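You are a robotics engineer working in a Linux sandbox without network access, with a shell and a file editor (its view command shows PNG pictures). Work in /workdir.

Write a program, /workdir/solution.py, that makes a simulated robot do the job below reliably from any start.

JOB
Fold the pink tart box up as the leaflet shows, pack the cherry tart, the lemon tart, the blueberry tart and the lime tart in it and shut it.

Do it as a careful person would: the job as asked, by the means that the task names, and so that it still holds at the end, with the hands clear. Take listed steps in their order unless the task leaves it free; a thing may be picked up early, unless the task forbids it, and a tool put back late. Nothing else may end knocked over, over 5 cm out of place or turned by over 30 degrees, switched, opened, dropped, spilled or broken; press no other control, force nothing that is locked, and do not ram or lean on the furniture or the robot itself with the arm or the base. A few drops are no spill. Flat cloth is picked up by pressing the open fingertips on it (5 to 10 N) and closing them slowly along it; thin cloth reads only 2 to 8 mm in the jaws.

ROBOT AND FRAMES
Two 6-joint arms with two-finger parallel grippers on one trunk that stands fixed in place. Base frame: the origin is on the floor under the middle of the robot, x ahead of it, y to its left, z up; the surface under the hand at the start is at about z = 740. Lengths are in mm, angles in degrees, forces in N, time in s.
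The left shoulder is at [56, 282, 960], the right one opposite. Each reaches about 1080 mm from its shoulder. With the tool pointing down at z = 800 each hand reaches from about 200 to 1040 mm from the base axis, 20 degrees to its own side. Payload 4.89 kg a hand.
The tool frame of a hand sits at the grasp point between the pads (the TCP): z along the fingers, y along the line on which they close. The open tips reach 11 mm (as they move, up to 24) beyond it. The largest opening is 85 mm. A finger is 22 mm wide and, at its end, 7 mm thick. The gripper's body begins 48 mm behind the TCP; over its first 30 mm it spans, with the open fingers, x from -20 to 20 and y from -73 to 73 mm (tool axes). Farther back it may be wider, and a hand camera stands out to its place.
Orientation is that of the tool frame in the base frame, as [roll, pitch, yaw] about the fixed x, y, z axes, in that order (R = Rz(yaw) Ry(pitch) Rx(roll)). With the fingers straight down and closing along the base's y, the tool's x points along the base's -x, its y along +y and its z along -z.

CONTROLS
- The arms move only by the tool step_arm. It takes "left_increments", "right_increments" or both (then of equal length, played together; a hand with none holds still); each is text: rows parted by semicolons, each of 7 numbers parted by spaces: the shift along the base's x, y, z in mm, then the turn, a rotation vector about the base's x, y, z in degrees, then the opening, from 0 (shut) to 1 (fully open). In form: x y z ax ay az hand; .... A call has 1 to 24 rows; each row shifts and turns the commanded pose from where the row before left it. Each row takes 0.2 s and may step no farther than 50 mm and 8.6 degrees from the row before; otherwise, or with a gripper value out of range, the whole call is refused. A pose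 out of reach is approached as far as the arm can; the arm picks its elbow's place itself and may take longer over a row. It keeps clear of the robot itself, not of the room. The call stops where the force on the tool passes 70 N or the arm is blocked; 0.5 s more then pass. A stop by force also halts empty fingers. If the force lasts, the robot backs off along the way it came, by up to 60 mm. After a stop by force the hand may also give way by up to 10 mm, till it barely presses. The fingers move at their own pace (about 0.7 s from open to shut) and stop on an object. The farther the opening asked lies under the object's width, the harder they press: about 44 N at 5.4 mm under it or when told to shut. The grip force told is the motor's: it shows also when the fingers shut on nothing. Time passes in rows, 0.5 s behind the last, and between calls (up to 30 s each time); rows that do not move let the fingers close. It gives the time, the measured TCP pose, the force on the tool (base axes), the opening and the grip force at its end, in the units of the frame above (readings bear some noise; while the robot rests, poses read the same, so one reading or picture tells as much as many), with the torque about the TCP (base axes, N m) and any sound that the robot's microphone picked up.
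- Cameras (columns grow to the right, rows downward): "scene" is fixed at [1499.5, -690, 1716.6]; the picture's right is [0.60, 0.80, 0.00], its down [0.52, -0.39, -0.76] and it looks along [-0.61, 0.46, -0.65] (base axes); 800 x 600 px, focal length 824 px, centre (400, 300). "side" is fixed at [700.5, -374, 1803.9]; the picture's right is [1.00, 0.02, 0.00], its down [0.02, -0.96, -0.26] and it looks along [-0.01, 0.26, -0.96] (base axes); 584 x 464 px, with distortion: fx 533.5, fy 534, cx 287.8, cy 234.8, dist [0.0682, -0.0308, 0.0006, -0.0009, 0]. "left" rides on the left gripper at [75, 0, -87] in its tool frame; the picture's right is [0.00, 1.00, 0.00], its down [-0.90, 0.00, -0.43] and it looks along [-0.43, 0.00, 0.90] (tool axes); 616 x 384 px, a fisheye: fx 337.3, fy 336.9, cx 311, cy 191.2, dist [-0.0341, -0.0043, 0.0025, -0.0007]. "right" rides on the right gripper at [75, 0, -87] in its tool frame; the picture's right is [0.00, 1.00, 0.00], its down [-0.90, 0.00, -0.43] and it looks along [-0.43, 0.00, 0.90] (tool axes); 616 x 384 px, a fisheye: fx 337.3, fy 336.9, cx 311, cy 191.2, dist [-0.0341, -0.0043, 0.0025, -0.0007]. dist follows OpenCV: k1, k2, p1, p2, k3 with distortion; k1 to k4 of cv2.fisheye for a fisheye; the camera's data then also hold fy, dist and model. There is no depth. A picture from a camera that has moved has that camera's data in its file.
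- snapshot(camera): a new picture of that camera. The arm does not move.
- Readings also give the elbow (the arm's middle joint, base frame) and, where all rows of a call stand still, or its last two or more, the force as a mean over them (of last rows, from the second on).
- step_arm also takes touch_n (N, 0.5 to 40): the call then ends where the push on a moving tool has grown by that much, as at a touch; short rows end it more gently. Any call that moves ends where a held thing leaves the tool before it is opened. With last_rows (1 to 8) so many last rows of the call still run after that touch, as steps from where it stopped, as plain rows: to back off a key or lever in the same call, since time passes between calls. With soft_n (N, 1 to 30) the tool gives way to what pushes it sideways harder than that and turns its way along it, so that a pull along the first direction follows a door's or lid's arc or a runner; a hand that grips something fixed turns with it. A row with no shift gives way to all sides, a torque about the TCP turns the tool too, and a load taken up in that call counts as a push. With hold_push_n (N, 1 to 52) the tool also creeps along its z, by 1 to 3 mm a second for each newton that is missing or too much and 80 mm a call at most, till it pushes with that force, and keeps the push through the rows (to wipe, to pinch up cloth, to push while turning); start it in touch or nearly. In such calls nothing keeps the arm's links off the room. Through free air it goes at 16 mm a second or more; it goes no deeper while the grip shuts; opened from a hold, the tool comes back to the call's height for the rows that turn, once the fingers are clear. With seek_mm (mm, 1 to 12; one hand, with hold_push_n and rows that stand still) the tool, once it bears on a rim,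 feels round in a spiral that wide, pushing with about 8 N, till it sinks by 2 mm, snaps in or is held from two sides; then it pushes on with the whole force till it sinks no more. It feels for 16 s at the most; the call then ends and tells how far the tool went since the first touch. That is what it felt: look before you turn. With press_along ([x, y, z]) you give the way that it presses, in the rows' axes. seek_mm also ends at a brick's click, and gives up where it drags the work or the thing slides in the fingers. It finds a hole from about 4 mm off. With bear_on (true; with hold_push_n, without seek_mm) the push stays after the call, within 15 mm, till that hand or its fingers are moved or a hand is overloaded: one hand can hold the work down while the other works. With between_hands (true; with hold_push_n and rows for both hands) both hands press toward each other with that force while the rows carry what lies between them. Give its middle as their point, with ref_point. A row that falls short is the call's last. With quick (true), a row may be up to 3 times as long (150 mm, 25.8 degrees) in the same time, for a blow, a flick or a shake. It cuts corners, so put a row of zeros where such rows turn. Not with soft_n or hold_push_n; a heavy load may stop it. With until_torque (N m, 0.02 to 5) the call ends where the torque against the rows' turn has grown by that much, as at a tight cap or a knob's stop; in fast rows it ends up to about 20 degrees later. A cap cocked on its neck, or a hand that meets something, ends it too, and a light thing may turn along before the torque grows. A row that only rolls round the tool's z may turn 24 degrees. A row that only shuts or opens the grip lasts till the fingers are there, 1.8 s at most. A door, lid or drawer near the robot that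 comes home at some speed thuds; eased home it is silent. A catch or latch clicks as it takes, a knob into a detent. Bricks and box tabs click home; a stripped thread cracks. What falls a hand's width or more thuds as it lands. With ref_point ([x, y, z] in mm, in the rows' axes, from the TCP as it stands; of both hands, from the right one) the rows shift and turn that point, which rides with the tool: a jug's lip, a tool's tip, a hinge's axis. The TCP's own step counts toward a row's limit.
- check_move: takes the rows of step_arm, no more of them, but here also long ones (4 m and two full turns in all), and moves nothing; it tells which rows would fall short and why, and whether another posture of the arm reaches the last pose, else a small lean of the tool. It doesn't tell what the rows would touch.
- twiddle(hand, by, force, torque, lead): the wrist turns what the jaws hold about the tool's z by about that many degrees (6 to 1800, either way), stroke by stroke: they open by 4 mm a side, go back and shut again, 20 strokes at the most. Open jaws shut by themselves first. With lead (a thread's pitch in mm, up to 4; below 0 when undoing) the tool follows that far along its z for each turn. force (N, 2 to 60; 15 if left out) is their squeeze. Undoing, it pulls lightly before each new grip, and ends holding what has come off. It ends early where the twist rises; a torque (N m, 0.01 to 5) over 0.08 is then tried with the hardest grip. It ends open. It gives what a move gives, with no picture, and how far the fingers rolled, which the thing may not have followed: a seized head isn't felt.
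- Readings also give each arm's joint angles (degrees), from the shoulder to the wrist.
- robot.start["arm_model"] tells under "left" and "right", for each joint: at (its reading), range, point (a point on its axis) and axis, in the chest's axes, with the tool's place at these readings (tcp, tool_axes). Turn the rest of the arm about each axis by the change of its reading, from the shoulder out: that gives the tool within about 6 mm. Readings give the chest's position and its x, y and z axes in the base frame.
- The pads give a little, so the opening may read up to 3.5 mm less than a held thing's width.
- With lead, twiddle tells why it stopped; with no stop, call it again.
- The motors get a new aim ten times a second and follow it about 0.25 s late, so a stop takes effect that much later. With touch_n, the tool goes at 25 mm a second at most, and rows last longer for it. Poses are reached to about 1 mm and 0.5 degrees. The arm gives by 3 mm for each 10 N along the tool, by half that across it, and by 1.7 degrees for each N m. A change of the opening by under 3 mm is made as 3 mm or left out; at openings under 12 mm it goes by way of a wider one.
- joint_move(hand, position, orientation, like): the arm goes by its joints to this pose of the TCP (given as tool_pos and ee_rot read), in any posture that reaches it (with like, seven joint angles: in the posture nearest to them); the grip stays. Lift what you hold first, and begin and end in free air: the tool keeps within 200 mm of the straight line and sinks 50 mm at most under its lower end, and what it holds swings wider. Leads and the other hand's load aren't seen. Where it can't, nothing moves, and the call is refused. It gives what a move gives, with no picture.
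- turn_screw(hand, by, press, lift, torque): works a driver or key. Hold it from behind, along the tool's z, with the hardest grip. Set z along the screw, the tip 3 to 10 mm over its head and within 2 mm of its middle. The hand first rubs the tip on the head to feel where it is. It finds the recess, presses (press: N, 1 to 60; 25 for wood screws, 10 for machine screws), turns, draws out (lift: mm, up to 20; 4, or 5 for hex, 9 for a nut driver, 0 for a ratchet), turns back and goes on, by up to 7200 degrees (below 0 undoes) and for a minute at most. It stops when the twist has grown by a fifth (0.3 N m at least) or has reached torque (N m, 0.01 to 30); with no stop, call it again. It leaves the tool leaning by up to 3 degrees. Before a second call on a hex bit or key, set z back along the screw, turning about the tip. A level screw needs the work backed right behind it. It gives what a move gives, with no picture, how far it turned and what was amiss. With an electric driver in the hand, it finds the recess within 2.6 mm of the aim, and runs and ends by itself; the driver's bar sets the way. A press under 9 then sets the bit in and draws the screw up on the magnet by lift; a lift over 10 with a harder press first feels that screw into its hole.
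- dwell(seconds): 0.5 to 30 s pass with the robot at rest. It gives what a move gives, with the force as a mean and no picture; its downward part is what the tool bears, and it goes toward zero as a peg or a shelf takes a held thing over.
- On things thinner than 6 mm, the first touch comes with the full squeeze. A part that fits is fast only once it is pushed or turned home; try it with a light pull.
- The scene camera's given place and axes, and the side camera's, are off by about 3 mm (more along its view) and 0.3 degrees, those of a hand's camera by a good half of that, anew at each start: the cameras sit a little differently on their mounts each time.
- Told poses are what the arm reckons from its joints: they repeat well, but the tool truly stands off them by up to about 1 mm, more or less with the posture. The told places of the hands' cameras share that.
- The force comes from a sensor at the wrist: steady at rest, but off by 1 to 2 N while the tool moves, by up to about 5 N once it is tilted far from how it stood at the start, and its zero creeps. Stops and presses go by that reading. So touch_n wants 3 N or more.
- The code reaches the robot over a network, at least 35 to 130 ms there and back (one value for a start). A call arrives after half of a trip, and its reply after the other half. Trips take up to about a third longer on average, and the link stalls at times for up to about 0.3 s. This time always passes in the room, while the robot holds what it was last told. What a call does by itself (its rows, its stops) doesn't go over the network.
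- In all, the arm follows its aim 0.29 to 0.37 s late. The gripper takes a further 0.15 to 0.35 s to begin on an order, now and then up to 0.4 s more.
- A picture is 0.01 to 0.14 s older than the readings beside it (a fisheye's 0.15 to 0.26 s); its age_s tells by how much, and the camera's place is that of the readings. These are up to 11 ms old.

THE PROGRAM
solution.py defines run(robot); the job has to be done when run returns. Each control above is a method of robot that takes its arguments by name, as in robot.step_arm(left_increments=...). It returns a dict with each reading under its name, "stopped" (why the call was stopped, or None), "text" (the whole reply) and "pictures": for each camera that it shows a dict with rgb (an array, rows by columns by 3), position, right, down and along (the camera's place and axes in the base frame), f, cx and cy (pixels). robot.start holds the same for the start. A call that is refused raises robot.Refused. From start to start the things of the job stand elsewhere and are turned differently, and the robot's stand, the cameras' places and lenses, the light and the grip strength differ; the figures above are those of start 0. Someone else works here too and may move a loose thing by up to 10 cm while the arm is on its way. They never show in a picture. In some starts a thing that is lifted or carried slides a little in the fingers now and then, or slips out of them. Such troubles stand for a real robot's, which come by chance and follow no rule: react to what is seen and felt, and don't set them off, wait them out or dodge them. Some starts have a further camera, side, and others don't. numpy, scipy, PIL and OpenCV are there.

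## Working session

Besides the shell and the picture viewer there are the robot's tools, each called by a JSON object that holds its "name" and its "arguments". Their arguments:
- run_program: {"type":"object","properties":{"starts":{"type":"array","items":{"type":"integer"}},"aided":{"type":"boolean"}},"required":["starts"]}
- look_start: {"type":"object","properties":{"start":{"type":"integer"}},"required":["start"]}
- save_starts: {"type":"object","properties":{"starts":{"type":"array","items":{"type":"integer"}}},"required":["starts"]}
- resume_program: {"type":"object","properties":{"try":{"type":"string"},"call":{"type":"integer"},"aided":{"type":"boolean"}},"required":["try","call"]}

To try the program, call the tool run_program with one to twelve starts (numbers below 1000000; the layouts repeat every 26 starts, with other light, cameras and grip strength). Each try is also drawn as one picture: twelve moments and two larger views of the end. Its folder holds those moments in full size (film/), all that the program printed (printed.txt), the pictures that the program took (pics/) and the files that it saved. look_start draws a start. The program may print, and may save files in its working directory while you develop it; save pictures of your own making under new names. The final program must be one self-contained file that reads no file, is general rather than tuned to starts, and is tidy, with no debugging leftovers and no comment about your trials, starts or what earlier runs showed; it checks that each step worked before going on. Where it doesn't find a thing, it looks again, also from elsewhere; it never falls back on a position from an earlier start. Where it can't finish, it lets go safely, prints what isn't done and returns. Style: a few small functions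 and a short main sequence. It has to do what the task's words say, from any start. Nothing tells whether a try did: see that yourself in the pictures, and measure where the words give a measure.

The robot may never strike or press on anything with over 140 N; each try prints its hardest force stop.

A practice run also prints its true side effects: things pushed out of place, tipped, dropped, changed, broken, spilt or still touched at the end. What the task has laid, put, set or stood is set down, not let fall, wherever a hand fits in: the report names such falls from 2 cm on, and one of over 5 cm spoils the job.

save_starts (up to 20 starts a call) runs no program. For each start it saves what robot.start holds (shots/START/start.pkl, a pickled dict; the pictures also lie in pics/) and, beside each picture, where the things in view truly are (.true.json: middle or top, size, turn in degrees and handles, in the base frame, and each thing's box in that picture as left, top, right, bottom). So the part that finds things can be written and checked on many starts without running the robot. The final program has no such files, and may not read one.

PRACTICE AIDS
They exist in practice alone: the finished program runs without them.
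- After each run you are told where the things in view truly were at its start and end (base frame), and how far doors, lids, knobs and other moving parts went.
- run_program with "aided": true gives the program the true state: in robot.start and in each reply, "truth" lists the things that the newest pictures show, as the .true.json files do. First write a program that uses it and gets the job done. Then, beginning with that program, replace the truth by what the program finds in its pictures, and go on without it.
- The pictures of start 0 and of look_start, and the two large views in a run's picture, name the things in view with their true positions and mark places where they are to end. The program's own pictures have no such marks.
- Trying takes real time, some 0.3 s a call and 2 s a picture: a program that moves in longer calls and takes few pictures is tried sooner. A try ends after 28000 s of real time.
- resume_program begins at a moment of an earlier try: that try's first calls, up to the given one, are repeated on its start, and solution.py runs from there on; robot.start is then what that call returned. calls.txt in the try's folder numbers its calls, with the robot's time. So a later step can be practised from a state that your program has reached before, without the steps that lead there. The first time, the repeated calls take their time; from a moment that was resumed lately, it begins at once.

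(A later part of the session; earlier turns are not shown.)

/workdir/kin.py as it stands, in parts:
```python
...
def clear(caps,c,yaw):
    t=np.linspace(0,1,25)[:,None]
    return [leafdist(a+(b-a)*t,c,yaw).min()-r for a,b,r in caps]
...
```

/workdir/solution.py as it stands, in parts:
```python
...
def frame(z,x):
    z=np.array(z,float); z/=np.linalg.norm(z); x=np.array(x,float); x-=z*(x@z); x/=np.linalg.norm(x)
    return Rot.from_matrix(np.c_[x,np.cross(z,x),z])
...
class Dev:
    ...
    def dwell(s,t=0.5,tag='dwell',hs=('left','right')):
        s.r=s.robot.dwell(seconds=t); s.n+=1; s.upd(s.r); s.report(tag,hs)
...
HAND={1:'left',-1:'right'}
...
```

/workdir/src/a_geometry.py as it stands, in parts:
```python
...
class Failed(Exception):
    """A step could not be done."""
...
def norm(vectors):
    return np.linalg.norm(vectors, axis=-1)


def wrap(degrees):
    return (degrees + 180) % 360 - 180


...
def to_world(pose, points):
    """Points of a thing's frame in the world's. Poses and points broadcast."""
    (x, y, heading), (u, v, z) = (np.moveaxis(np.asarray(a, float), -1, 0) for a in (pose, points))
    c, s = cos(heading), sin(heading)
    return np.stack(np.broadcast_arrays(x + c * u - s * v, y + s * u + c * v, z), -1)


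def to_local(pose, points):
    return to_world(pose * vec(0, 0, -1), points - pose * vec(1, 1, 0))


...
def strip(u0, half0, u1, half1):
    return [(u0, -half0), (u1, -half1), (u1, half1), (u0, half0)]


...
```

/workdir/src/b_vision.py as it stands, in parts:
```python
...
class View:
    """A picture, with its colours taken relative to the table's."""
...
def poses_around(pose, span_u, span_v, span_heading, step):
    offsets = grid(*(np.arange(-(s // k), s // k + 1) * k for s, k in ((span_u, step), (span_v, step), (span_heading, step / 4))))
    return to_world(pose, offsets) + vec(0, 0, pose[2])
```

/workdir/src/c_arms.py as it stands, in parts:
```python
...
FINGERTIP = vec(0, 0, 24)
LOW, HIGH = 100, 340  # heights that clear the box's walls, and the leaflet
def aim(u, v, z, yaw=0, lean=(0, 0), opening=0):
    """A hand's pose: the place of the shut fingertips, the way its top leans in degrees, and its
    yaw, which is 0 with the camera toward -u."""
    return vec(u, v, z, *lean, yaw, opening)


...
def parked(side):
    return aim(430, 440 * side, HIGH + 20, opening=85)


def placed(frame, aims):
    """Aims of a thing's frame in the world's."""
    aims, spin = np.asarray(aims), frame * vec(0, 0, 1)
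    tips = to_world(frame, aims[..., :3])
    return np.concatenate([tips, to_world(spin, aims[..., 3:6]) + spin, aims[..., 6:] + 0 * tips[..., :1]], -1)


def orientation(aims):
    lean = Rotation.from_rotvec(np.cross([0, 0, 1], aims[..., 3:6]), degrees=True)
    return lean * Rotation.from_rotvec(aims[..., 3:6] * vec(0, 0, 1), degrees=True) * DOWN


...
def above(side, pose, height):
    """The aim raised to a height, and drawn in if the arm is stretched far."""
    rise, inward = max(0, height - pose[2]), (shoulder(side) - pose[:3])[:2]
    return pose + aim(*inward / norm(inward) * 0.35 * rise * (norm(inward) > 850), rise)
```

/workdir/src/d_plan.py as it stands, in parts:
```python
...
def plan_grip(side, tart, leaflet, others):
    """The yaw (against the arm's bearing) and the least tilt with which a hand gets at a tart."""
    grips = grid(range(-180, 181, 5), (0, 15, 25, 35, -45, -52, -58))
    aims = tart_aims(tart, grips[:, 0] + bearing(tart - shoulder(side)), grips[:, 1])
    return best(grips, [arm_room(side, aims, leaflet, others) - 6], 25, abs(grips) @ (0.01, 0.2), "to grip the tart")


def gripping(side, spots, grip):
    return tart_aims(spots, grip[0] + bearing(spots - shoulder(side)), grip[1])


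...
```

View /workdir/v.png

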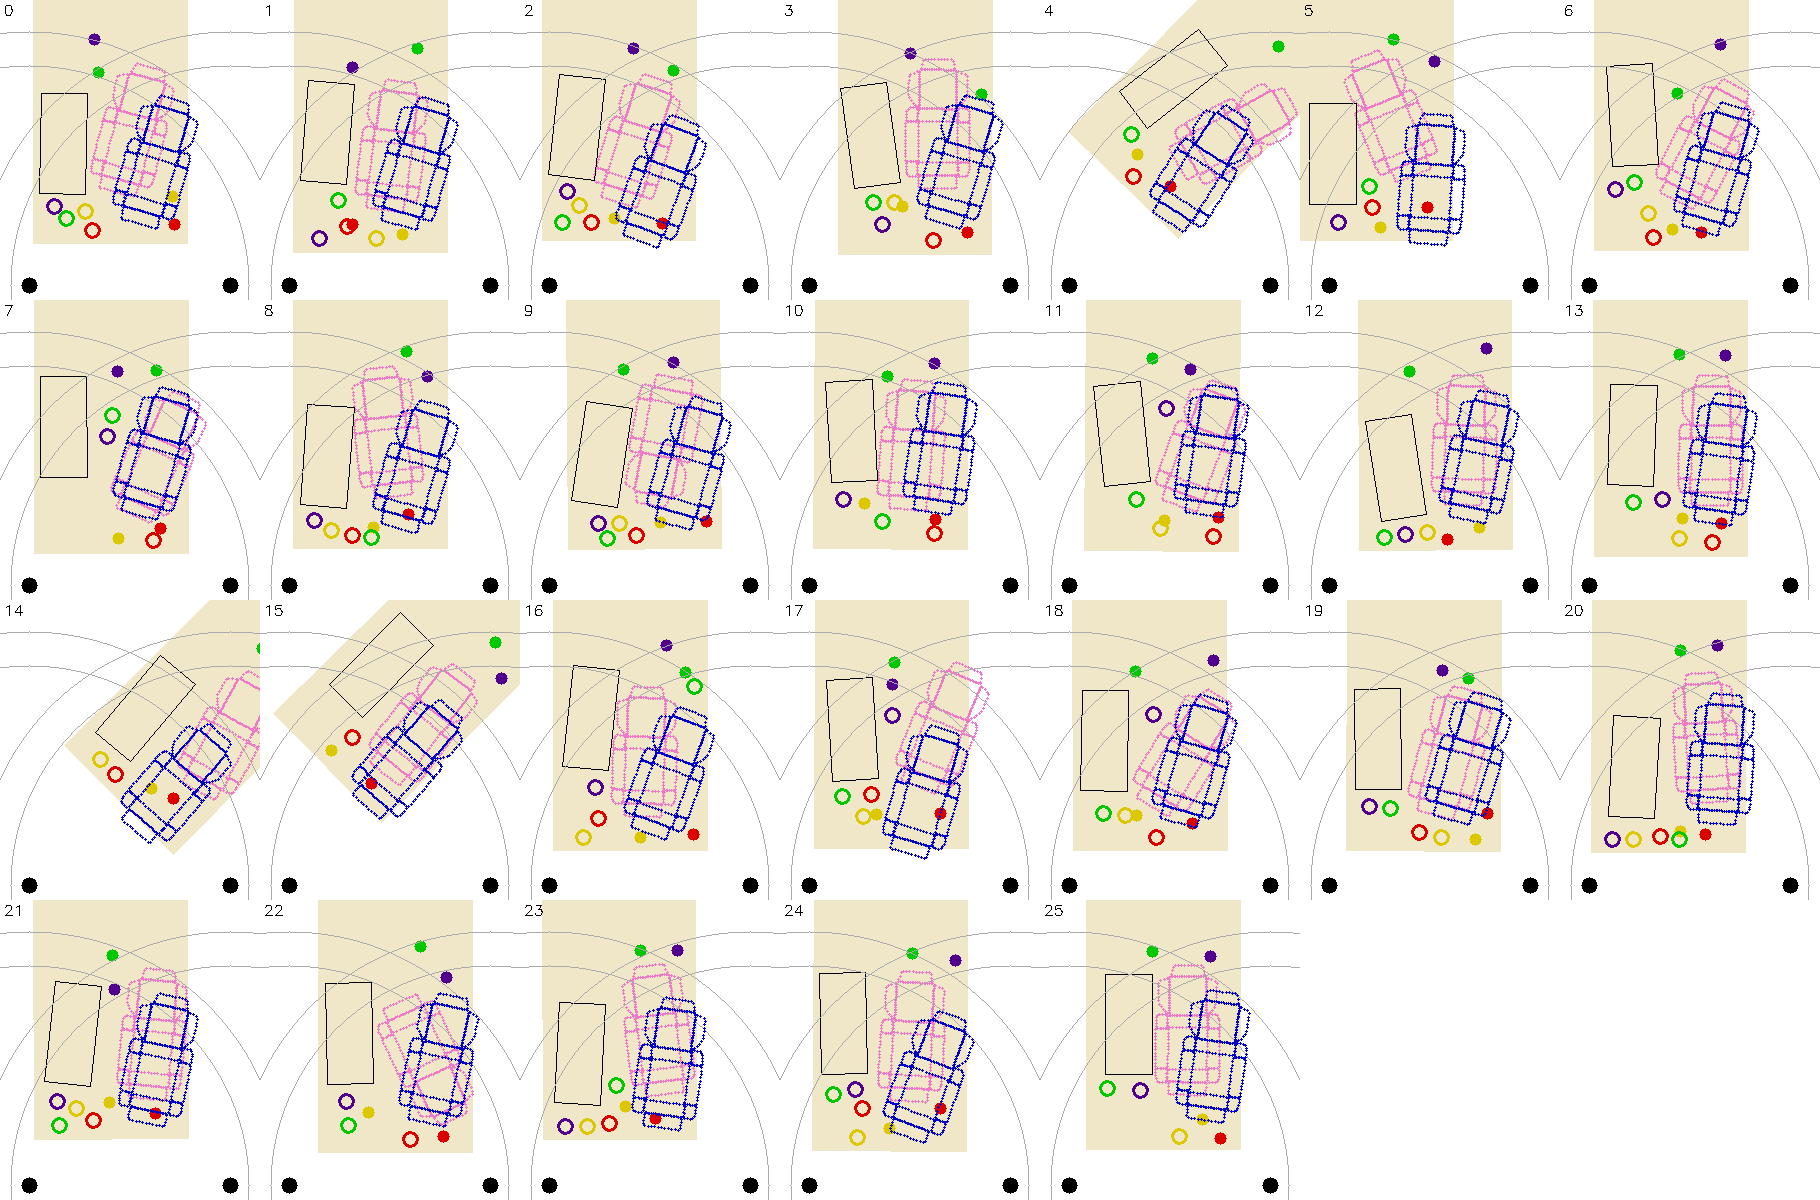

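```bash
cd /workdir
cat > src/e_rig.py <<'E'


# ---------------------------------------------------------------- the robot

class Rig:
    """The robot, and what it knows of the things on the table."""

    def __init__(self, robot):
        self.robot, self.reading = robot, robot.start
        self.aims = {side: parked(side) for side in HAND}
        self.table = self.leaflet = self.box = None
        self.tarts, self.folds = {}, {}
        for side in HAND:
            self.take_measured_aim(side)

    def read(self, side, what):
        return np.array(self.reading[f"{HAND[side]}_{what}"], float)

    def turn(self, side):
        return Rotation.from_euler("xyz", self.read(side, "ee_rot"), degrees=True)

    def tip(self, side):
        return self.read(side, "tool_pos") + self.turn(side).apply(FINGERTIP) - vec(0, 0, TABLE_Z)

    def force(self, side):
        """The force on a hand, in the box's axes."""
        return to_local(self.box * vec(0, 0, 1), self.read(side, "contact_force"))

    def take_measured_aim(self, side):
        top, pose = self.turn(side).apply([0, 0, -1]), self.aims[side].copy()
        pose[:5] = *self.tip(side), *np.degrees(top[:2] / np.sinc(np.arccos(min(top[2], 1)) / np.pi))
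        pose[5] -= (orientation(pose).inv() * self.turn(side)).as_rotvec(degrees=True)[2]
        self.aims[side] = pose

    def move(self, side, aims, step=35, **options):
        """Take one hand through aims in the world's frame. Tells whether a touch ended the move."""
        path = [self.aims[side]]
        for goal in aims:
            change = goal - path[-1]
            count = int(np.ceil(max(1, norm(change[:3]) / step, norm(change[3:6]) / 7)))
            path += [np.append(pose[:6], goal[6]) for pose in np.linspace(path[-1], goal, count + 1)[1:]]
        path = np.array(path)
        turns = orientation(path)
        rows = np.c_[np.diff(path[:, :3] - turns.apply(FINGERTIP), axis=0),
                     (turns[1:] * turns[:-1].inv()).as_rotvec(degrees=True), path[1:, 6] / 85]
        self.aims[side] = path[-1]
        for first in range(0, len(rows), 24):
            text = ";".join(" ".join(f"{value:.4f}" for value in row) for row in rows[first:first + 24])
            self.reading = self.robot.step_arm(**{f"{HAND[side]}_increments": text}, **options)
            short = "out of reach" in self.reading["text"]
            if short or self.reading["stopped"]:
                self.aims[side] = path[min(first + 12, len(rows))]
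                self.take_measured_aim(side)
                if short or "touch_n" not in options:
                    raise Failed(f"the {HAND[side]} arm stopped: {self.reading['stopped'] or 'out of reach'}")
                return True
        return False

    def work(self, side, aims, step=35, **options):
        """The same, for aims in the box's frame."""
        return self.move(side, placed(self.box, aims), step, **options)

    def rise(self, side, height=LOW):
        """Lift a hand. A press leaves its aim deeper than it was told, so the aim is read anew."""
        pose = self.aims[side]
        if pose[2] < height - 20:
            self.move(side, [above(side, pose, pose[2] + z) for z in (6, 12, 20)] + [above(side, pose, height)] * 4)
            self.take_measured_aim(side)

    def travel(self, side, goal, height=LOW):
        """Go up, across and down to an aim in the world's frame."""
        self.rise(side, height)
        height = max(height, self.aims[side][2], goal[2])
        self.move(side, [above(side, self.aims[side], height), above(side, goal, height), goal], 40)

    def park(self, *sides):
        for side in sides:
            self.travel(side, parked(side))

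    def look(self, *cameras):
        self.reading = self.robot.dwell(seconds=0.5)
        return [View(self.robot.snapshot(camera=camera)["pictures"][camera]) for camera in cameras]
E
cat > harness.py <<'E'

# ======== dev harness
import pickle as _pk, sys as _sys, traceback as _tb
_LOG=open('log.txt','w'); TR={}; FRESH=set(); PICS=[]; _seen=set(); VERB=[1]
def P(*a): print(*a,file=_LOG,flush=True)
_f=lambda v,k=0:' '.join('%.*f'%(k,x) for x in v)
_ab=lambda n:''.join(x[0] for x in n.split())
def tbox(): b=TR['box']; return vec(*b['centre'][:2],b['yaw']+90)
def ttart(n): return vec(*TR[n+' tart']['centre'][:2],0)
class Spy:
    n=0; rig=None
    def __init__(s,robot): s.r=robot; s.start=robot.start; s.Refused=robot.Refused; s.upd(s.start)
    def upd(s,r):
        FRESH.clear()
        for t in r.get('truth',[]):
            n=t['name'].replace('pink tart box','').strip() or 'box'; TR[n]=t; FRESH.add(n)
    def __getattr__(s,name):
        def call(**k):
            r=getattr(s.r,name)(**k); Spy.n+=1; s.upd(r)
            st=[f for f in _tb.extract_stack()[:-1] if f.name not in('move','work','<listcomp>','<lambda>')]
            if name=='snapshot': PICS.append((Spy.n,k['camera'],st[-2].name,r['pictures'][k['camera']],dict(TR)))
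            if name=='step_arm':
                rig=_sys._getframe(1).f_locals['self']; rig.reading=r; side=LEFT if 'left_increments' in k else RIGHT; Spy.rig=rig
                ex=[l[:160] for l in r['text'].split('\n') if not l.startswith(('t:','left_','right_','chest','left joints','right joints','stops so','hardest')) and ('as was asked' not in l) and 'touch_n' not in k]
                if r.get('heard'): ex.append(r['heard'])
                if ex or VERB[0] and st[-1].name not in('rise','travel'):
                    fr=rig.box if rig.box is not None and _sys._getframe(2).f_code.co_name=='work' else WORLD
                    o=[Spy.n,st[-1].name,f"{HAND[side][0]}[{_f(to_local(fr,rig.tip(side)),1)}] w{rig.read(side,'gripper_width'):.0f}/{rig.read(side,'finger_force'):.1f} F[{_f(to_local(fr*vec(0,0,1),rig.read(side,'contact_force')))}]"]
                    if 'box' in TR and fr is not WORLD:
                        o+=['|',_f([*to_local(fr,tbox())[:2],wrap(tbox()[2]-fr[2])]),'t%d'%TR['box']['tilt'] if TR['box']['tilt']>2 else '']
                        for n,t in sorted(TR.items()):
                            if 'now' in t and n in FRESH and abs(t['now']-_last.get(n,0))>2.5: o.append(f"{_ab(n)}={t['now']:.0f}"); _last[n]=t['now']
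                    P(*o,*ex)
            return r
        return call
_last={}
def run(robot,_main=globals().get('run')):
    try: (globals().get('dev') or _main)(Spy(robot))
    except Exception: P(_tb.format_exc()[-900:])
    finally: _pk.dump(PICS,open('pics.pkl','wb')); P('calls',Spy.n)
E
cat > B <<'E'
#!/bin/bash
cd /workdir; cat src/*.py harness.py $1 > solution.py; python3 -m py_compile solution.py
E
chmod +x B
cat > exp.py <<'E'
def dev(robot):
    rig=Rig(robot); rig.park(LEFT,RIGHT); V=rig.look('scene','left','right')
    tb,ts=fit(V,'bright',TABLE_EDGES,poses_around(vec(300,-200,0),260,400,64,24),24)
    l,ls=fit(V,'pink',LEAFLET_EDGES,poses_around(to_world(tb,[450,400,tb[2]]),320,130,24,16),16); P(tb,ts,l,ls)
    T={n:ttart(n) for n in('cherry','lemon','blueberry','lime')}
    for n in T:
        try: g=plan_grip(RIGHT,T[n],l,[T[k] for k in T if k!=n])
        except Failed: P('no grip',n); continue
        a=gripping(RIGHT,T[n],g); P(n,g,T[n])
        rig.travel(RIGHT,above(RIGHT,a,120),HIGH); rig.look('right')
        shut=a*vec(1,1,1,1,1,1,49/72); up=aim(0,0,25)
        rig.move(RIGHT,[a+up,a,a],25); rig.move(RIGHT,[shut]*3); rig.move(RIGHT,[shut+up]*3,10); P('  lifted',TR[n+' tart']['centre'],TR[n+' tart'].get('tilt'))
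        rig.move(RIGHT,[shut,shut,a,a,a,a+up,above(RIGHT,a,120)],15); P('  put',ttart(n)-T[n])
    rig.park(RIGHT)
E
./B exp.py
```

```text
(no output)
```

{"name": "run_program", "arguments": {"starts": [1,13,20,0,16], "aided": true}}

```text
start 1: the program ran to its end; ended at 19 s after 11 calls; force stops 0; side effects: tart cherry is still touched; picture: runs/045_start1/film.png
truly, at the start (base frame, mm): pink tart box middle [567.0, -3.0, 741.0], turned -97.0 degrees; cherry tart middle [314.0, 158.0, 750.0], turned 75.0 degrees; pink tart box inside top [568.0, -4.0, 743.0], turned -97.0 degrees; lemon tart middle [271.0, -53.0, 750.0], turned 168.0 degrees; blueberry tart middle [968.0, 156.0, 750.0], turned -60.0 degrees; lime tart middle [1049.0, -115.0, 750.0], turned -170.0 degrees; box leaflet middle [695.0, 262.0, 873.0], turned -4.0 degrees; pink tart box left front ear middle [469.0, 117.0, 741.0], turned to -0.0 degrees (shut 90.0, open 0.0); pink tart box left side middle [580.0, 103.0, 741.0], turned to -0.0 degrees (shut 90.0, open 0.0); pink tart box front wall middle [455.0, 11.0, 741.0], turned to -0.0 degrees (shut 90.0, open 0.0); pink tart box wall top middle [427.0, 15.0, 741.0], turned to -0.0 degrees (shut 90.0, open 0.0); pink tart box right side middle [553.0, -110.0, 741.0], turned to -0.0 degrees (shut 90.0, open 0.0); pink tart box left back ear middle [691.0, 89.0, 741.0], turned to 0.0 degrees (shut 90.0, open 0.0); pink tart box inner wall middle [399.0, 18.0, 741.0], turned to -0.0 degrees (shut 90.0, open 0.0); pink tart box right front ear middle [442.0, -95.0, 741.0], turned to -0.0 degrees (shut 90.0, open 0.0); pink tart box right back ear middle [664.0, -124.0, 741.0], turned to 0.0 degrees (shut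 90.0, open 0.0)
truly, at the end (base frame, mm): pink tart box middle [567.0, -3.0, 741.0], turned -97.0 degrees; cherry tart middle [313.0, 158.0, 751.0], turned 76.0 degrees; pink tart box inside top [568.0, -4.0, 743.0], turned -97.0 degrees; lemon tart middle [271.0, -53.0, 750.0], turned 168.0 degrees; blueberry tart middle [968.0, 156.0, 750.0], turned -60.0 degrees; lime tart middle [1049.0, -115.0, 750.0], turned -170.0 degrees; pink tart box left front ear middle [469.0, 117.0, 741.0], turned to -0.0 degrees (shut 90.0, open 0.0); pink tart box inner wall middle [399.0, 18.0, 741.0], turned to -0.0 degrees (shut 90.0, open 0.0); pink tart box wall top middle [427.0, 15.0, 741.0], turned to -0.0 degrees (shut 90.0, open 0.0); pink tart box front wall middle [455.0, 11.0, 741.0], turned to -0.0 degrees (shut 90.0, open 0.0); pink tart box left side middle [580.0, 103.0, 741.0], turned to -0.0 degrees (shut 90.0, open 0.0); pink tart box right front ear middle [442.0, -95.0, 741.0], turned to -0.0 degrees (shut 90.0, open 0.0); pink tart box right side middle [553.0, -110.0, 741.0], turned to -0.0 degrees (shut 90.0, open 0.0); pink tart box left back ear middle [691.0, 89.0, 741.0], turned to 0.0 degrees (shut 90.0, open 0.0); box leaflet middle [695.0, 262.0, 873.0], turned -4.0 degrees; pink tart box back wall middle [678.0, -18.0, 741.0], turned to -0.0 degrees (shut 90.0, open 0.0)
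truly, parts that move: pink tart box left front ear turns from 90 (shut) to 0 (open) degrees: -0 at the start, -0 to -0 on the way, -0 at the end; pink tart box left side turns from 90 (shut) to 0 (open) degrees: -0 at the start, -0 to -0 on the way, -0 at the end; pink tart box front wall turns from 90 (shut) to 0 (open) degrees: -0 at the start, -0 to -0 on the way, -0 at the end; pink tart box wall top turns from 90 (shut) to 0 (open) degrees: -0 at the start, -0 to -0 on the way, -0 at the end; pink tart box right side turns from 90 (shut) to 0 (open) degrees: -0 at the start, -0 to -0 on the way, -0 at the end; pink tart box left back ear turns from 90 (shut) to 0 (open) degrees: 0 at the start, 0 to 0 on the way, 0 at the end; pink tart box inner wall turns from 90 (shut) to 0 (open) degrees: -0 at the start, -0 to -0 on the way, -0 at the end; pink tart box right front ear turns from 90 (shut) to 0 (open) degrees: -0 at the start, -0 to -0 on the way, -0 at the end

start 13: the program ran to its end; ended at 18 s after 11 calls; force stops 0; side effects: tart cherry is still touched; picture: runs/045_start13/film.png
truly, at the start (base frame, mm): pink tart box middle [590.0, -87.0, 741.0], turned -91.0 degrees; cherry tart middle [318.0, -133.0, 750.0], turned -30.0 degrees; pink tart box inside top [592.0, -87.0, 743.0], turned -91.0 degrees; lemon tart middle [339.0, 32.0, 750.0], turned -57.0 degrees; blueberry tart middle [1019.0, -149.0, 750.0], turned -27.0 degrees; lime tart middle [1024.0, 45.0, 750.0], turned -154.0 degrees; box leaflet middle [700.0, 241.0, 873.0], turned -3.0 degrees; pink tart box left side middle [592.0, 20.0, 741.0], turned to -0.0 degrees (shut 90.0, open 0.0); pink tart box left back ear middle [704.0, 18.0, 741.0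], turned to 0.0 degrees (shut 90.0, open 0.0); pink tart box left front ear middle [480.0, 22.0, 741.0], turned to -0.0 degrees (shut 90.0, open 0.0); pink tart box right side middle [588.0, -194.0, 741.0], turned to -0.0 degrees (shut 90.0, open 0.0); pink tart box right front ear middle [476.0, -192.0, 741.0], turned to -0.0 degrees (shut 90.0, open 0.0); pink tart box right back ear middle [700.0, -196.0, 741.0], turned to 0.0 degrees (shut 90.0, open 0.0); pink tart box front wall middle [478.0, -85.0, 741.0], turned to -0.0 degrees (shut 90.0, open 0.0); pink tart box left lid wing middle [815.0, 5.0, 741.0], turned to 0.0 degrees (shut 90.0, open 0.0); pink tart box back wall middle [702.0, -89.0, 741.0], turned to -0.0 degrees (shut 90.0, open 0.0)
truly, at the end (base frame, mm): pink tart box middle [590.0, -87.0, 741.0], turned -91.0 degrees; cherry tart middle [318.0, -133.0, 751.0], turned -30.0 degrees; pink tart box inside top [592.0, -87.0, 743.0], turned -91.0 degrees; lemon tart middle [339.0, 32.0, 750.0], turned -57.0 degrees; blueberry tart middle [1019.0, -149.0, 750.0], turned -27.0 degrees; lime tart middle [1024.0, 45.0, 750.0], turned -154.0 degrees; pink tart box inner wall middle [421.0, -83.0, 741.0], turned to -0.0 degrees (shut 90.0, open 0.0); pink tart box wall top middle [449.0, -84.0, 741.0], turned to -0.0 degrees (shut 90.0, open 0.0); pink tart box front wall middle [478.0, -85.0, 741.0], turned to -0.0 degrees (shut 90.0, open 0.0); pink tart box right front ear middle [476.0, -192.0, 741.0], turned to -0.0 degrees (shut 90.0, open 0.0); pink tart box left front ear middle [480.0, 22.0, 741.0], turned to -0.0 degrees (shut 90.0, open 0.0); pink tart box right side middle [588.0, -194.0, 741.0], turned to -0.0 degrees (shut 90.0,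 open 0.0); pink tart box left side middle [592.0, 20.0, 741.0], turned to -0.0 degrees (shut 90.0, open 0.0); pink tart box back wall middle [702.0, -89.0, 741.0], turned to -0.0 degrees (shut 90.0, open 0.0); pink tart box right back ear middle [700.0, -196.0, 741.0], turned to 0.0 degrees (shut 90.0, open 0.0); pink tart box left back ear middle [704.0, 18.0, 741.0], turned to 0.0 degrees (shut 90.0, open 0.0)
truly, parts that move: pink tart box left side turns from 90 (shut) to 0 (open) degrees: -0 at the start, -0 to -0 on the way, -0 at the end; pink tart box left back ear turns from 90 (shut) to 0 (open) degrees: 0 at the start, 0 to 0 on the way, 0 at the end; pink tart box left front ear turns from 90 (shut) to 0 (open) degrees: -0 at the start, -0 to -0 on the way, -0 at the end; pink tart box right side turns from 90 (shut) to 0 (open) degrees: -0 at the start, -0 to -0 on the way, -0 at the end; pink tart box right front ear turns from 90 (shut) to 0 (open) degrees: -0 at the start, -0 to -0 on the way, -0 at the end; pink tart box right back ear turns from 90 (shut) to 0 (open) degrees: 0 at the start, 0 to 0 on the way, 0 at the end; pink tart box front wall turns from 90 (shut) to 0 (open) degrees: -0 at the start, -0 to -0 on the way, -0 at the end; pink tart box left lid wing turns from 90 (shut) to 0 (open) degrees: 0 at the start, 0 to 0 on the way, 0 at the end

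start 20: the program ran to its end; ended at 59 s after 28 calls; force stops 0; side effects: tart blueberry is still touched; picture: runs/045_start20/film.png
truly, at the start (base frame, mm): pink tart box middle [600.0, -69.0, 741.0], turned -87.0 degrees; cherry tart middle [274.0, -63.0, 750.0], turned 162.0 degrees; pink tart box inside top [601.0, -69.0, 743.0], turned -87.0 degrees; lemon tart middle [286.0, 41.0, 750.0], turned -37.0 degrees; blueberry tart middle [1062.0, -113.0, 750.0], turned -150.0 degrees; lime tart middle [1041.0, 41.0, 750.0], turned -86.0 degrees; box leaflet middle [554.0, 231.0, 873.0], turned -6.0 degrees; pink tart box right side middle [606.0, -176.0, 741.0], turned to -0.0 degrees (shut 90.0, open 0.0); pink tart box right back ear middle [718.0, -170.0, 741.0], turned to 0.0 degrees (shut 90.0, open 0.0); pink tart box left front ear middle [481.0, 31.0, 741.0], turned to -0.0 degrees (shut 90.0, open 0.0); pink tart box left side middle [594.0, 38.0, 741.0], turned to -0.0 degrees (shut 90.0, open 0.0); pink tart box right front ear middle [494.0, -183.0, 741.0], turned to -0.0 degrees (shut 90.0, open 0.0); pink tart box right lid wing middle [828.0, -153.0, 741.0], turned to 0.0 degrees (shut 90.0, open 0.0); pink tart box back wall middle [712.0, -63.0, 741.0], turned to -0.0 degrees (shut 90.0, open 0.0); pink tart box left back ear middle [705.0, 44.0, 741.0], turned to 0.0 degrees (shut 90.0, open 0.0); pink tart box front wall middle [488.0, -76.0, 741.0], turned to -0.0 degrees (shut 90.0, open 0.0)
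truly, at the end (base frame, mm): pink tart box middle [600.0, -69.0, 741.0], turned -87.0 degrees; cherry tart middle [274.0, -63.0, 750.0], turned 162.0 degrees; pink tart box inside top [601.0, -69.0, 743.0], turned -87.0 degrees; lemon tart middle [286.0, 40.0, 750.0], turned -37.0 degrees; blueberry tart middle [1063.0, -113.0, 751.0], turned -149.0 degrees; lime tart middle [1041.0, 41.0, 750.0], turned -86.0 degrees; pickled cabbage jar middle [1145.0, -120.0, 789.0], turned 0.0 degrees; glass pickle weight middle [1145.0, -25.0, 752.0], turned 0.0 degrees; pink tart box lid flap middle [921.0, -51.0, 741.0], turned to 0.0 degrees (shut 90.0, open 0.0); pickled cucumber jar middle [1240.0, -125.0, 789.0], turned 0.0 degrees; pickled carrot jar middle [1235.0, -25.0, 789.0], turned 0.0 degrees; pink tart box right lid wing middle [828.0, -153.0, 741.0], turned to 0.0 degrees (shut 90.0, open 0.0); glass pickle weight middle [1170.0, 65.0, 752.0], turned 0.0 degrees; pink tart box lid middle [819.0, -57.0, 741.0], turned to 0.0 degrees (shut 90.0, open 0.0); glass pickle weight middle [1250.0, 75.0, 752.0], turned 0.0 degrees; pink tart box left lid wing middle [816.0, 40.0, 741.0], turned to 0.0 degrees (shut 90.0, open 0.0)
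truly, parts that move: pink tart box right side turns from 90 (shut) to 0 (open) degrees: -0 at the start, -0 to -0 on the way, -0 at the end; pink tart box right back ear turns from 90 (shut) to 0 (open) degrees: 0 at the start, 0 to 0 on the way, 0 at the end; pink tart box left front ear turns from 90 (shut) to 0 (open) degrees: -0 at the start, -0 to -0 on the way, -0 at the end; pink tart box left side turns from 90 (shut) to 0 (open) degrees: -0 at the start, -0 to -0 on the way, -0 at the end; pink tart box right front ear turns from 90 (shut) to 0 (open) degrees: -0 at the start, -0 to -0 on the way, -0 at the end; pink tart box right lid wing turns from 90 (shut) to 0 (open) degrees: 0 at the start, 0 to 0 on the way, 0 at the end; pink tart box back wall turns from 90 (shut) to 0 (open) degrees: -0 at the start, -0 to -0 on the way, -0 at the end; pink tart box left back ear turns from 90 (shut) to 0 (open) degrees: 0 at the start, 0 to 0 on the way, 0 at the end

start 0: the program ran to its end; ended at 17 s after 11 calls; force stops 0; side effects: tart cherry is still touched; picture: runs/045_start0/film.png
truly, at the start (base frame, mm): pink tart box middle [637.0, 1.0, 741.0], turned -105.0 degrees; cherry tart middle [314.0, -185.0, 750.0], turned 106.0 degrees; pink tart box inside top [639.0, 0.0, 743.0], turned -105.0 degrees; lemon tart middle [431.0, -176.0, 750.0], turned -176.0 degrees; blueberry tart middle [1084.0, 146.0, 750.0], turned -41.0 degrees; lime tart middle [950.0, 133.0, 750.0], turned 46.0 degrees; box leaflet middle [665.0, 276.0, 873.0], turned -2.0 degrees; pink tart box left front ear middle [556.0, 133.0, 741.0], turned to -0.0 degrees (shut 90.0, open 0.0); pink tart box left side middle [665.0, 104.0, 741.0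], turned to -0.0 degrees (shut 90.0, open 0.0); pink tart box right front ear middle [501.0, -74.0, 741.0], turned to -0.0 degrees (shut 90.0, open 0.0); pink tart box right side middle [609.0, -103.0, 741.0], turned to -0.0 degrees (shut 90.0, open 0.0); pink tart box inner wall middle [473.0, 45.0, 741.0], turned to -0.0 degrees (shut 90.0, open 0.0); pink tart box wall top middle [501.0, 37.0, 741.0], turned to -0.0 degrees (shut 90.0, open 0.0); pink tart box front wall middle [529.0, 30.0, 741.0], turned to -0.0 degrees (shut 90.0, open 0.0); pink tart box right back ear middle [717.0, -131.0, 741.0], turned to 0.0 degrees (shut 90.0, open 0.0); pink tart box left back ear middle [773.0, 75.0, 741.0], turned to 0.0 degrees (shut 90.0, open 0.0)
truly, at the end (base frame, mm): pink tart box middle [637.0, 1.0, 741.0], turned -105.0 degrees; cherry tart middle [313.0, -185.0, 751.0], turned 106.0 degrees; pink tart box inside top [639.0, 0.0, 743.0], turned -105.0 degrees; lemon tart middle [431.0, -176.0, 750.0], turned -176.0 degrees; blueberry tart middle [1084.0, 146.0, 750.0], turned -41.0 degrees; lime tart middle [950.0, 133.0, 750.0], turned 46.0 degrees; pink tart box right front ear middle [501.0, -74.0, 741.0], turned to -0.0 degrees (shut 90.0, open 0.0); pink tart box inner wall middle [473.0, 45.0, 741.0], turned to -0.0 degrees (shut 90.0, open 0.0); pink tart box wall top middle [501.0, 37.0, 741.0], turned to -0.0 degrees (shut 90.0, open 0.0); pink tart box front wall middle [529.0, 30.0, 741.0], turned to -0.0 degrees (shut 90.0, open 0.0); pink tart box right side middle [609.0, -103.0, 741.0], turned to -0.0 degrees (shut 90.0, open 0.0); pink tart box left front ear middle [556.0, 133.0, 741.0], turned to -0.0 degrees (shut 90.0, open 0.0);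 pink tart box right back ear middle [717.0, -131.0, 741.0], turned to 0.0 degrees (shut 90.0, open 0.0); box leaflet middle [665.0, 276.0, 873.0], turned -2.0 degrees
truly, parts that move: pink tart box left front ear turns from 90 (shut) to 0 (open) degrees: -0 at the start, -0 to -0 on the way, -0 at the end; pink tart box left side turns from 90 (shut) to 0 (open) degrees: -0 at the start, -0 to -0 on the way, -0 at the end; pink tart box right front ear turns from 90 (shut) to 0 (open) degrees: -0 at the start, -0 to -0 on the way, -0 at the end; pink tart box right side turns from 90 (shut) to 0 (open) degrees: -0 at the start, -0 to -0 on the way, -0 at the end; pink tart box inner wall turns from 90 (shut) to 0 (open) degrees: -0 at the start, -0 to -0 on the way, -0 at the end; pink tart box wall top turns from 90 (shut) to 0 (open) degrees: -0 at the start, -0 to -0 on the way, -0 at the end; pink tart box front wall turns from 90 (shut) to 0 (open) degrees: -0 at the start, -0 to -0 on the way, -0 at the end; pink tart box right back ear turns from 90 (shut) to 0 (open) degrees: 0 at the start, 0 to 0 on the way, 0 at the end

start 16: the program ran to its end; ended at 37 s after 19 calls; force stops 0; side effects: tart lemon is still touched; picture: runs/045_start16/film.png
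truly, at the start (base frame, mm): pink tart box middle [542.0, 23.0, 741.0], turned -92.0 degrees; cherry tart middle [274.0, -183.0, 750.0], turned 72.0 degrees; pink tart box inside top [544.0, 23.0, 743.0], turned -92.0 degrees; lemon tart middle [259.0, 40.0, 750.0], turned 89.0 degrees; blueberry tart middle [1059.0, -69.0, 750.0], turned 75.0 degrees; lime tart middle [948.0, -146.0, 750.0], turned 134.0 degrees; box leaflet middle [752.0, 242.0, 873.0], turned -5.0 degrees; pink tart box left back ear middle [658.0, 125.0, 741.0], turned to 0.0 degrees (shut 90.0, open 0.0); pink tart box left side middle [546.0, 130.0, 741.0], turned to -0.0 degrees (shut 90.0, open 0.0); pink tart box left lid wing middle [768.0, 111.0, 741.0], turned to 0.0 degrees (shut 90.0, open 0.0); pink tart box back wall middle [654.0, 19.0, 741.0], turned to -0.0 degrees (shut 90.0, open 0.0); pink tart box lid middle [761.0, 14.0, 741.0], turned to 0.0 degrees (shut 90.0, open 0.0); pink tart box right side middle [538.0, -84.0, 741.0], turned to -0.0 degrees (shut 90.0, open 0.0); pink tart box left front ear middle [434.0, 134.0, 741.0], turned to -0.0 degrees (shut 90.0, open 0.0); pink tart box right front ear middle [426.0, -79.0, 741.0], turned to -0.0 degrees (shut 90.0, open 0.0); pink tart box right back ear middle [650.0, -88.0, 741.0], turned to 0.0 degrees (shut 90.0, open 0.0)
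truly, at the end (base frame, mm): pink tart box middle [542.0, 23.0, 741.0], turned -92.0 degrees; cherry tart middle [274.0, -184.0, 750.0], turned 72.0 degrees; pink tart box inside top [544.0, 23.0, 743.0], turned -92.0 degrees; lemon tart middle [260.0, 40.0, 751.0], turned 89.0 degrees; blueberry tart middle [1059.0, -69.0, 750.0], turned 75.0 degrees; lime tart middle [948.0, -146.0, 750.0], turned 134.0 degrees; pink tart box inner wall middle [373.0, 30.0, 741.0], turned to -0.0 degrees (shut 90.0, open 0.0); pink tart box wall top middle [401.0, 29.0, 741.0], turned to -0.0 degrees (shut 90.0, open 0.0); pink tart box front wall middle [430.0, 27.0, 741.0], turned to -0.0 degrees (shut 90.0, open 0.0); pink tart box left front ear middle [434.0, 134.0, 741.0], turned to -0.0 degrees (shut 90.0, open 0.0); pink tart box right front ear middle [426.0, -79.0, 741.0], turned to -0.0 degrees (shut 90.0, open 0.0); pink tart box left side middle [546.0, 130.0, 741.0], turned to -0.0 degrees (shut 90.0, open 0.0); pink tart box right side middle [538.0, -84.0, 741.0], turned to -0.0 degrees (shut 90.0, open 0.0); pink tart box back wall middle [654.0, 19.0, 741.0], turned to -0.0 degrees (shut 90.0, open 0.0); pink tart box left back ear middle [658.0, 125.0, 741.0], turned to 0.0 degrees (shut 90.0, open 0.0); pink tart box right back ear middle [650.0, -88.0, 741.0], turned to 0.0 degrees (shut 90.0, open 0.0)
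truly, parts that move: pink tart box left back ear turns from 90 (shut) to 0 (open) degrees: 0 at the start, 0 to 0 on the way, 0 at the end; pink tart box left side turns from 90 (shut) to 0 (open) degrees: -0 at the start, -0 to -0 on the way, -0 at the end; pink tart box left lid wing turns from 90 (shut) to 0 (open) degrees: 0 at the start, 0 to 0 on the way, 0 at the end; pink tart box back wall turns from 90 (shut) to 0 (open) degrees: -0 at the start, -0 to -0 on the way, -0 at the end; pink tart box lid turns from 90 (shut) to 0 (open) degrees: 0 at the start, 0 to 0 on the way, 0 at the end; pink tart box right side turns from 90 (shut) to 0 (open) degrees: -0 at the start, -0 to -0 on the way, -0 at the end; pink tart box left front ear turns from 90 (shut) to 0 (open) degrees: -0 at the start, -0 to -0 on the way, -0 at the end; pink tart box right front ear turns from 90 (shut) to 0 (open) degrees: -0 at the start, -0 to -0 on the way, -0 at the end
```

```bash
cd /workdir && cat runs/045_start20/log.txt | cut -c1-220; for s in 0 1 13 16; do grep " dev " runs/045_start$s/log.txt | cut -c1-200; done; cat runs/045_start13/calls.txt | tail -3 | cut -c1-400
```

```text
[ 200.25 -231.5     0.  ] 0.29705968 [541.5 149.   -4.5] 0.058630455
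cherry [0. 0.] [274. -63.   0.]
10 dev r[274.2 -62.4 2.0] w72/0.0 F[-1 0 0]
11 dev r[274.3 -62.5 2.7] w50/1.8 F[-1 0 2]
12 dev r[274.2 -62.4 27.1] w50/0.8 F[-1 0 -1]
  lifted [274.0, -63.0, 775.0] 0
13 dev r[273.8 -62.4 119.8] w73/0.0 F[-0 0 -1]
  put [0. 0. 0.]
lemon [0. 0.] [286.  41.   0.]
18 dev r[286.2 41.0 2.1] w73/0.1 F[-0 0 0]
19 dev r[286.2 41.0 2.8] w49/3.3 F[-0 0 1]
20 dev r[286.2 40.8 26.8] w50/0.5 F[-1 -0 -1]
  lifted [287.0, 41.0, 775.0] 0
21 dev r[286.0 40.8 119.6] w72/0.1 F[-0 0 -1]
  put [ 0. -1.  0.]
blueberry [-155.  -45.] [1062. -113.    0.]
27 dev r[1062.0 -113.1 8.0] w72/0.1 F[-2 0 -1]
28 dev r[1061.6 -113.2 7.4] w50/0.9 F[-2 -0 0] stopped in row 3 (right hand): the held thing left the tool; the commanded pose is now the measured one
Traceback (most recent call last):
  File "solution.py", line 488, in run
    try: (globals().get('dev') or _main)(Spy(robot))
         ~~~~~~~~~~~~~~~~~~~~~~~~~~~~~~~^^^^^^^^^^^^
  File "solution.py", line 502, in dev
    rig.move(RIGHT,[a+up,a,a],25); rig.move(RIGHT,[shut]*3); rig.move(RIGHT,[shut+up]*3,10); P('  lifted',TR[n+' tart']['centre'],TR[n+' tart'].get('tilt'))
                                   ~~~~~~~~^^^^^^^^^^^^^^^^
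  File "solution.py", line 423, in move
    raise Failed(f"the {HAND[side]} arm stopped: {self.reading['stopped'] or 'out of reach'}")
<run_path>.Failed: the right arm stopped: stopped in row 3 (right hand): the held thing left the tool; the commanded pose is now the measured one

calls 28
10 dev r[312.8 -185.0 1.8] w72/0.0 F[-0 -0 1]
11 dev r[312.9 -185.0 1.8] w50/1.5 F[0 -0 -0] stopped in row 3 (right hand): the held thing left the tool; the commanded pose is now the measured one
10 dev r[314.4 158.9 2.2] w72/0.0 F[0 -0 -1]
11 dev r[314.2 158.5 1.7] w49/1.0 F[1 0 0] stopped in row 3 (right hand): the held thing left the tool; the commanded pose is now the measured one
10 dev r[319.1 -132.7 2.7] w72/0.2 F[-0 -1 1]
11 dev r[319.1 -132.8 2.4] w51/2.7 F[-0 -1 3] stopped in row 3 (right hand): the held thing left the tool; the commanded pose is now the measured one
10 dev r[273.8 -183.5 4.0] w72/0.1 F[-1 -0 0]
11 dev r[274.4 -182.4 4.7] w50/2.4 F[-1 1 3]
12 dev r[273.9 -183.1 29.3] w50/1.6 F[-1 1 -1]
13 dev r[273.8 -183.1 119.9] w72/0.1 F[-1 -0 -1]
18 dev r[259.7 39.0 1.9] w72/0.1 F[-1 0 0]
19 dev r[259.6 39.1 1.8] w49/0.6 F[-0 0 -0] stopped in row 3 (right hand): the held thing left the tool; the commanded pose is now the measured one
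9 13.7 s snapshot
10 15.7 s step_arm
11 18.1 s step_arm
```

```bash
cd /workdir && cat > exp.py <<'E'
def dev(robot):
    rig=Rig(robot); rig.park(LEFT,RIGHT); V=rig.look('scene','left','right')
    tb,ts=fit(V,'bright',TABLE_EDGES,poses_around(vec(300,-200,0),260,400,64,24),24)
    l,ls=fit(V,'pink',LEAFLET_EDGES,poses_around(to_world(tb,[450,400,tb[2]]),320,130,24,16),16); P(tb,ts,l,ls)
    T={n:ttart(n) for n in('cherry','lemon','blueberry','lime')}; VERB[0]=0
    def mv(tag,*a):
        t=rig.reading['t']; s=''
        try: rig.move(RIGHT,*a)
        except Failed as e: s='STOP'
        out.append(f"{tag} {rig.reading['t']-t:.1f}s w{rig.read(-1,'gripper_width'):.1f}/{rig.read(-1,'finger_force'):.1f} z{TR[n+' tart']['centre'][2]-750:.0f}{s}")
    for n in T:
        try: g=plan_grip(RIGHT,T[n],l,[T[k] for k in T if k!=n])
        except Failed: P('no grip',n); continue
        a=gripping(RIGHT,T[n],g); P(n,g,T[n])
        rig.travel(RIGHT,above(RIGHT,a,120),HIGH); rig.look('right')
        for w in (49,47,45,47,49):
            out=[]
            shut=a*vec(1,1,1,1,1,1,w/72); up=aim(0,0,25)
            rig.move(RIGHT,[a+up,a,a],25); mv('close',[shut]); mv('lift',[shut+up],10); mv('carry',[shut+up+aim(-40,0,0),shut+up],10); mv('down',[shut],10)
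            mv('open',[a,a+up],15); P(w,*out,ttart(n)-T[n],sep=' | ')
    rig.park(RIGHT)
E
./B exp.py
```

```text
(no output)
```

{"name": "run_program", "arguments": {"starts": [1], "aided": true}}

```text
start 1: the program ran to its end; ended at 26 s after 15 calls; force stops 0; side effects: none; picture: runs/046_start1/film.png
truly, at the start (base frame, mm): pink tart box middle [567.0, -3.0, 741.0], turned -97.0 degrees; cherry tart middle [314.0, 158.0, 750.0], turned 75.0 degrees; pink tart box inside top [568.0, -4.0, 743.0], turned -97.0 degrees; lemon tart middle [271.0, -53.0, 750.0], turned 168.0 degrees; blueberry tart middle [968.0, 156.0, 750.0], turned -60.0 degrees; lime tart middle [1049.0, -115.0, 750.0], turned -170.0 degrees; box leaflet middle [695.0, 262.0, 873.0], turned -4.0 degrees; pink tart box left front ear middle [469.0, 117.0, 741.0], turned to -0.0 degrees (shut 90.0, open 0.0); pink tart box left side middle [580.0, 103.0, 741.0], turned to -0.0 degrees (shut 90.0, open 0.0); pink tart box front wall middle [455.0, 11.0, 741.0], turned to -0.0 degrees (shut 90.0, open 0.0); pink tart box wall top middle [427.0, 15.0, 741.0], turned to -0.0 degrees (shut 90.0, open 0.0); pink tart box right side middle [553.0, -110.0, 741.0], turned to -0.0 degrees (shut 90.0, open 0.0); pink tart box left back ear middle [691.0, 89.0, 741.0], turned to 0.0 degrees (shut 90.0, open 0.0); pink tart box inner wall middle [399.0, 18.0, 741.0], turned to -0.0 degrees (shut 90.0, open 0.0); pink tart box right front ear middle [442.0, -95.0, 741.0], turned to -0.0 degrees (shut 90.0, open 0.0); pink tart box right back ear middle [664.0, -124.0, 741.0], turned to 0.0 degrees (shut 90.0, open 0.0)
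truly, at the end (base frame, mm): pink tart box middle [567.0, -3.0, 741.0], turned -97.0 degrees; cherry tart middle [313.0, 158.0, 750.0], turned 76.0 degrees; pink tart box inside top [568.0, -4.0, 743.0], turned -97.0 degrees; lemon tart middle [271.0, -53.0, 750.0], turned 168.0 degrees; blueberry tart middle [968.0, 156.0, 750.0], turned -60.0 degrees; lime tart middle [1049.0, -115.0, 750.0], turned -170.0 degrees; pink tart box left front ear middle [469.0, 117.0, 741.0], turned to -0.0 degrees (shut 90.0, open 0.0); pink tart box inner wall middle [399.0, 18.0, 741.0], turned to -0.0 degrees (shut 90.0, open 0.0); pink tart box wall top middle [427.0, 15.0, 741.0], turned to -0.0 degrees (shut 90.0, open 0.0); pink tart box front wall middle [455.0, 11.0, 741.0], turned to -0.0 degrees (shut 90.0, open 0.0); pink tart box left side middle [580.0, 103.0, 741.0], turned to -0.0 degrees (shut 90.0, open 0.0); pink tart box right front ear middle [442.0, -95.0, 741.0], turned to -0.0 degrees (shut 90.0, open 0.0); pink tart box right side middle [553.0, -110.0, 741.0], turned to -0.0 degrees (shut 90.0, open 0.0); pink tart box left back ear middle [691.0, 89.0, 741.0], turned to 0.0 degrees (shut 90.0, open 0.0); box leaflet middle [695.0, 262.0, 873.0], turned -4.0 degrees; pink tart box back wall middle [678.0, -18.0, 741.0], turned to -0.0 degrees (shut 90.0, open 0.0)
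truly, parts that move: pink tart box left front ear turns from 90 (shut) to 0 (open) degrees: -0 at the start, -0 to -0 on the way, -0 at the end; pink tart box left side turns from 90 (shut) to 0 (open) degrees: -0 at the start, -0 to -0 on the way, -0 at the end; pink tart box front wall turns from 90 (shut) to 0 (open) degrees: -0 at the start, -0 to -0 on the way, -0 at the end; pink tart box wall top turns from 90 (shut) to 0 (open) degrees: -0 at the start, -0 to -0 on the way, -0 at the end; pink tart box right side turns from 90 (shut) to 0 (open) degrees: -0 at the start, -0 to -0 on the way, -0 at the end; pink tart box left back ear turns from 90 (shut) to 0 (open) degrees: 0 at the start, 0 to 0 on the way, 0 at the end; pink tart box inner wall turns from 90 (shut) to 0 (open) degrees: -0 at the start, -0 to -0 on the way, -0 at the end; pink tart box right front ear turns from 90 (shut) to 0 (open) degrees: -0 at the start, -0 to -0 on the way, -0 at the end
```

```bash
cd /workdir && ./L | cut -c1-220
```

```text
/workdir/runs/046_start1
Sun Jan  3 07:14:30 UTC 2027
[ 2.0025e+02 -2.4125e+02  1.8750e-01] 0.28723338 [686.38597902 166.62747077  -2.75      ] 0.054254062
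cherry [0. 0.] [314. 158.   0.]
11 mv r[314.3 158.7 1.6] w49/0.5 F[1 0 0] stopped in row 1 (right hand): the held thing left the tool; the commanded pose is now the measured one
Traceback (most recent call last):
  File "solution.py", line 488, in run
    try: (globals().get('dev') or _main)(Spy(robot))
         ~~~~~~~~~~~~~~~~~~~~~~~~~~~~~~~^^^^^^^^^^^^
  File "solution.py", line 510, in dev
    mv('open',[a,a+up],15); P(w,*out,ttart(n)-T[n],sep=' | ')
                            ~^^^^^^^^^^^^^^^^^^^^^^^^^^^^^^^^
TypeError: P() got an unexpected keyword argument 'sep'

calls 15
```

```bash
cd /workdir && sed -i "s/def P(\*a): print(\*a,/def P(*a,**k): print(*a,**k,/" harness.py && ./B exp.py
```

```text
(no output)
```

{"name": "run_program", "arguments": {"starts": [1], "aided": true}}

```text
start 1: the program ran to its end; ended at 261 s after 145 calls; force stops 0; side effects: tart lime broken; picture: runs/047_start1/film.png
truly, at the start (base frame, mm): pink tart box middle [567.0, -3.0, 741.0], turned -97.0 degrees; cherry tart middle [314.0, 158.0, 750.0], turned 75.0 degrees; pink tart box inside top [568.0, -4.0, 743.0], turned -97.0 degrees; lemon tart middle [271.0, -53.0, 750.0], turned 168.0 degrees; blueberry tart middle [968.0, 156.0, 750.0], turned -60.0 degrees; lime tart middle [1049.0, -115.0, 750.0], turned -170.0 degrees; box leaflet middle [695.0, 262.0, 873.0], turned -4.0 degrees; pink tart box left front ear middle [469.0, 117.0, 741.0], turned to -0.0 degrees (shut 90.0, open 0.0); pink tart box left side middle [580.0, 103.0, 741.0], turned to -0.0 degrees (shut 90.0, open 0.0); pink tart box front wall middle [455.0, 11.0, 741.0], turned to -0.0 degrees (shut 90.0, open 0.0); pink tart box wall top middle [427.0, 15.0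, 741.0], turned to -0.0 degrees (shut 90.0, open 0.0); pink tart box right side middle [553.0, -110.0, 741.0], turned to -0.0 degrees (shut 90.0, open 0.0); pink tart box left back ear middle [691.0, 89.0, 741.0], turned to 0.0 degrees (shut 90.0, open 0.0); pink tart box inner wall middle [399.0, 18.0, 741.0], turned to -0.0 degrees (shut 90.0, open 0.0); pink tart box right front ear middle [442.0, -95.0, 741.0], turned to -0.0 degrees (shut 90.0, open 0.0); pink tart box right back ear middle [664.0, -124.0, 741.0], turned to 0.0 degrees (shut 90.0, open 0.0)
truly, at the end (base frame, mm): pink tart box middle [567.0, -3.0, 741.0], turned -97.0 degrees; cherry tart middle [313.0, 157.0, 750.0], turned 76.0 degrees; pink tart box inside top [568.0, -4.0, 743.0], turned -97.0 degrees; lemon tart middle [270.0, -53.0, 750.0], turned 167.0 degrees; blueberry tart middle [971.0, 160.0, 750.0], turned -59.0 degrees; lime tart middle [1051.0, -113.0, 750.0], turned -173.0 degrees; box leaflet middle [689.0, 266.0, 873.0], turned -4.0 degrees
truly, parts that move: pink tart box left front ear turns from 90 (shut) to 0 (open) degrees: -0 at the start, -0 to -0 on the way, -0 at the end; pink tart box left side turns from 90 (shut) to 0 (open) degrees: -0 at the start, -0 to -0 on the way, -0 at the end; pink tart box front wall turns from 90 (shut) to 0 (open) degrees: -0 at the start, -0 to -0 on the way, -0 at the end; pink tart box wall top turns from 90 (shut) to 0 (open) degrees: -0 at the start, -0 to -0 on the way, -0 at the end; pink tart box right side turns from 90 (shut) to 0 (open) degrees: -0 at the start, -0 to -0 on the way, -0 at the end; pink tart box left back ear turns from 90 (shut) to 0 (open) degrees: 0 at the start, 0 to 0 on the way, 0 at the end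; pink tart box inner wall turns from 90 (shut) to 0 (open) degrees: -0 at the start, -0 to -0 on the way, -0 at the end; pink tart box right front ear turns from 90 (shut) to 0 (open) degrees: -0 at the start, -0 to -0 on the way, -0 at the end
```

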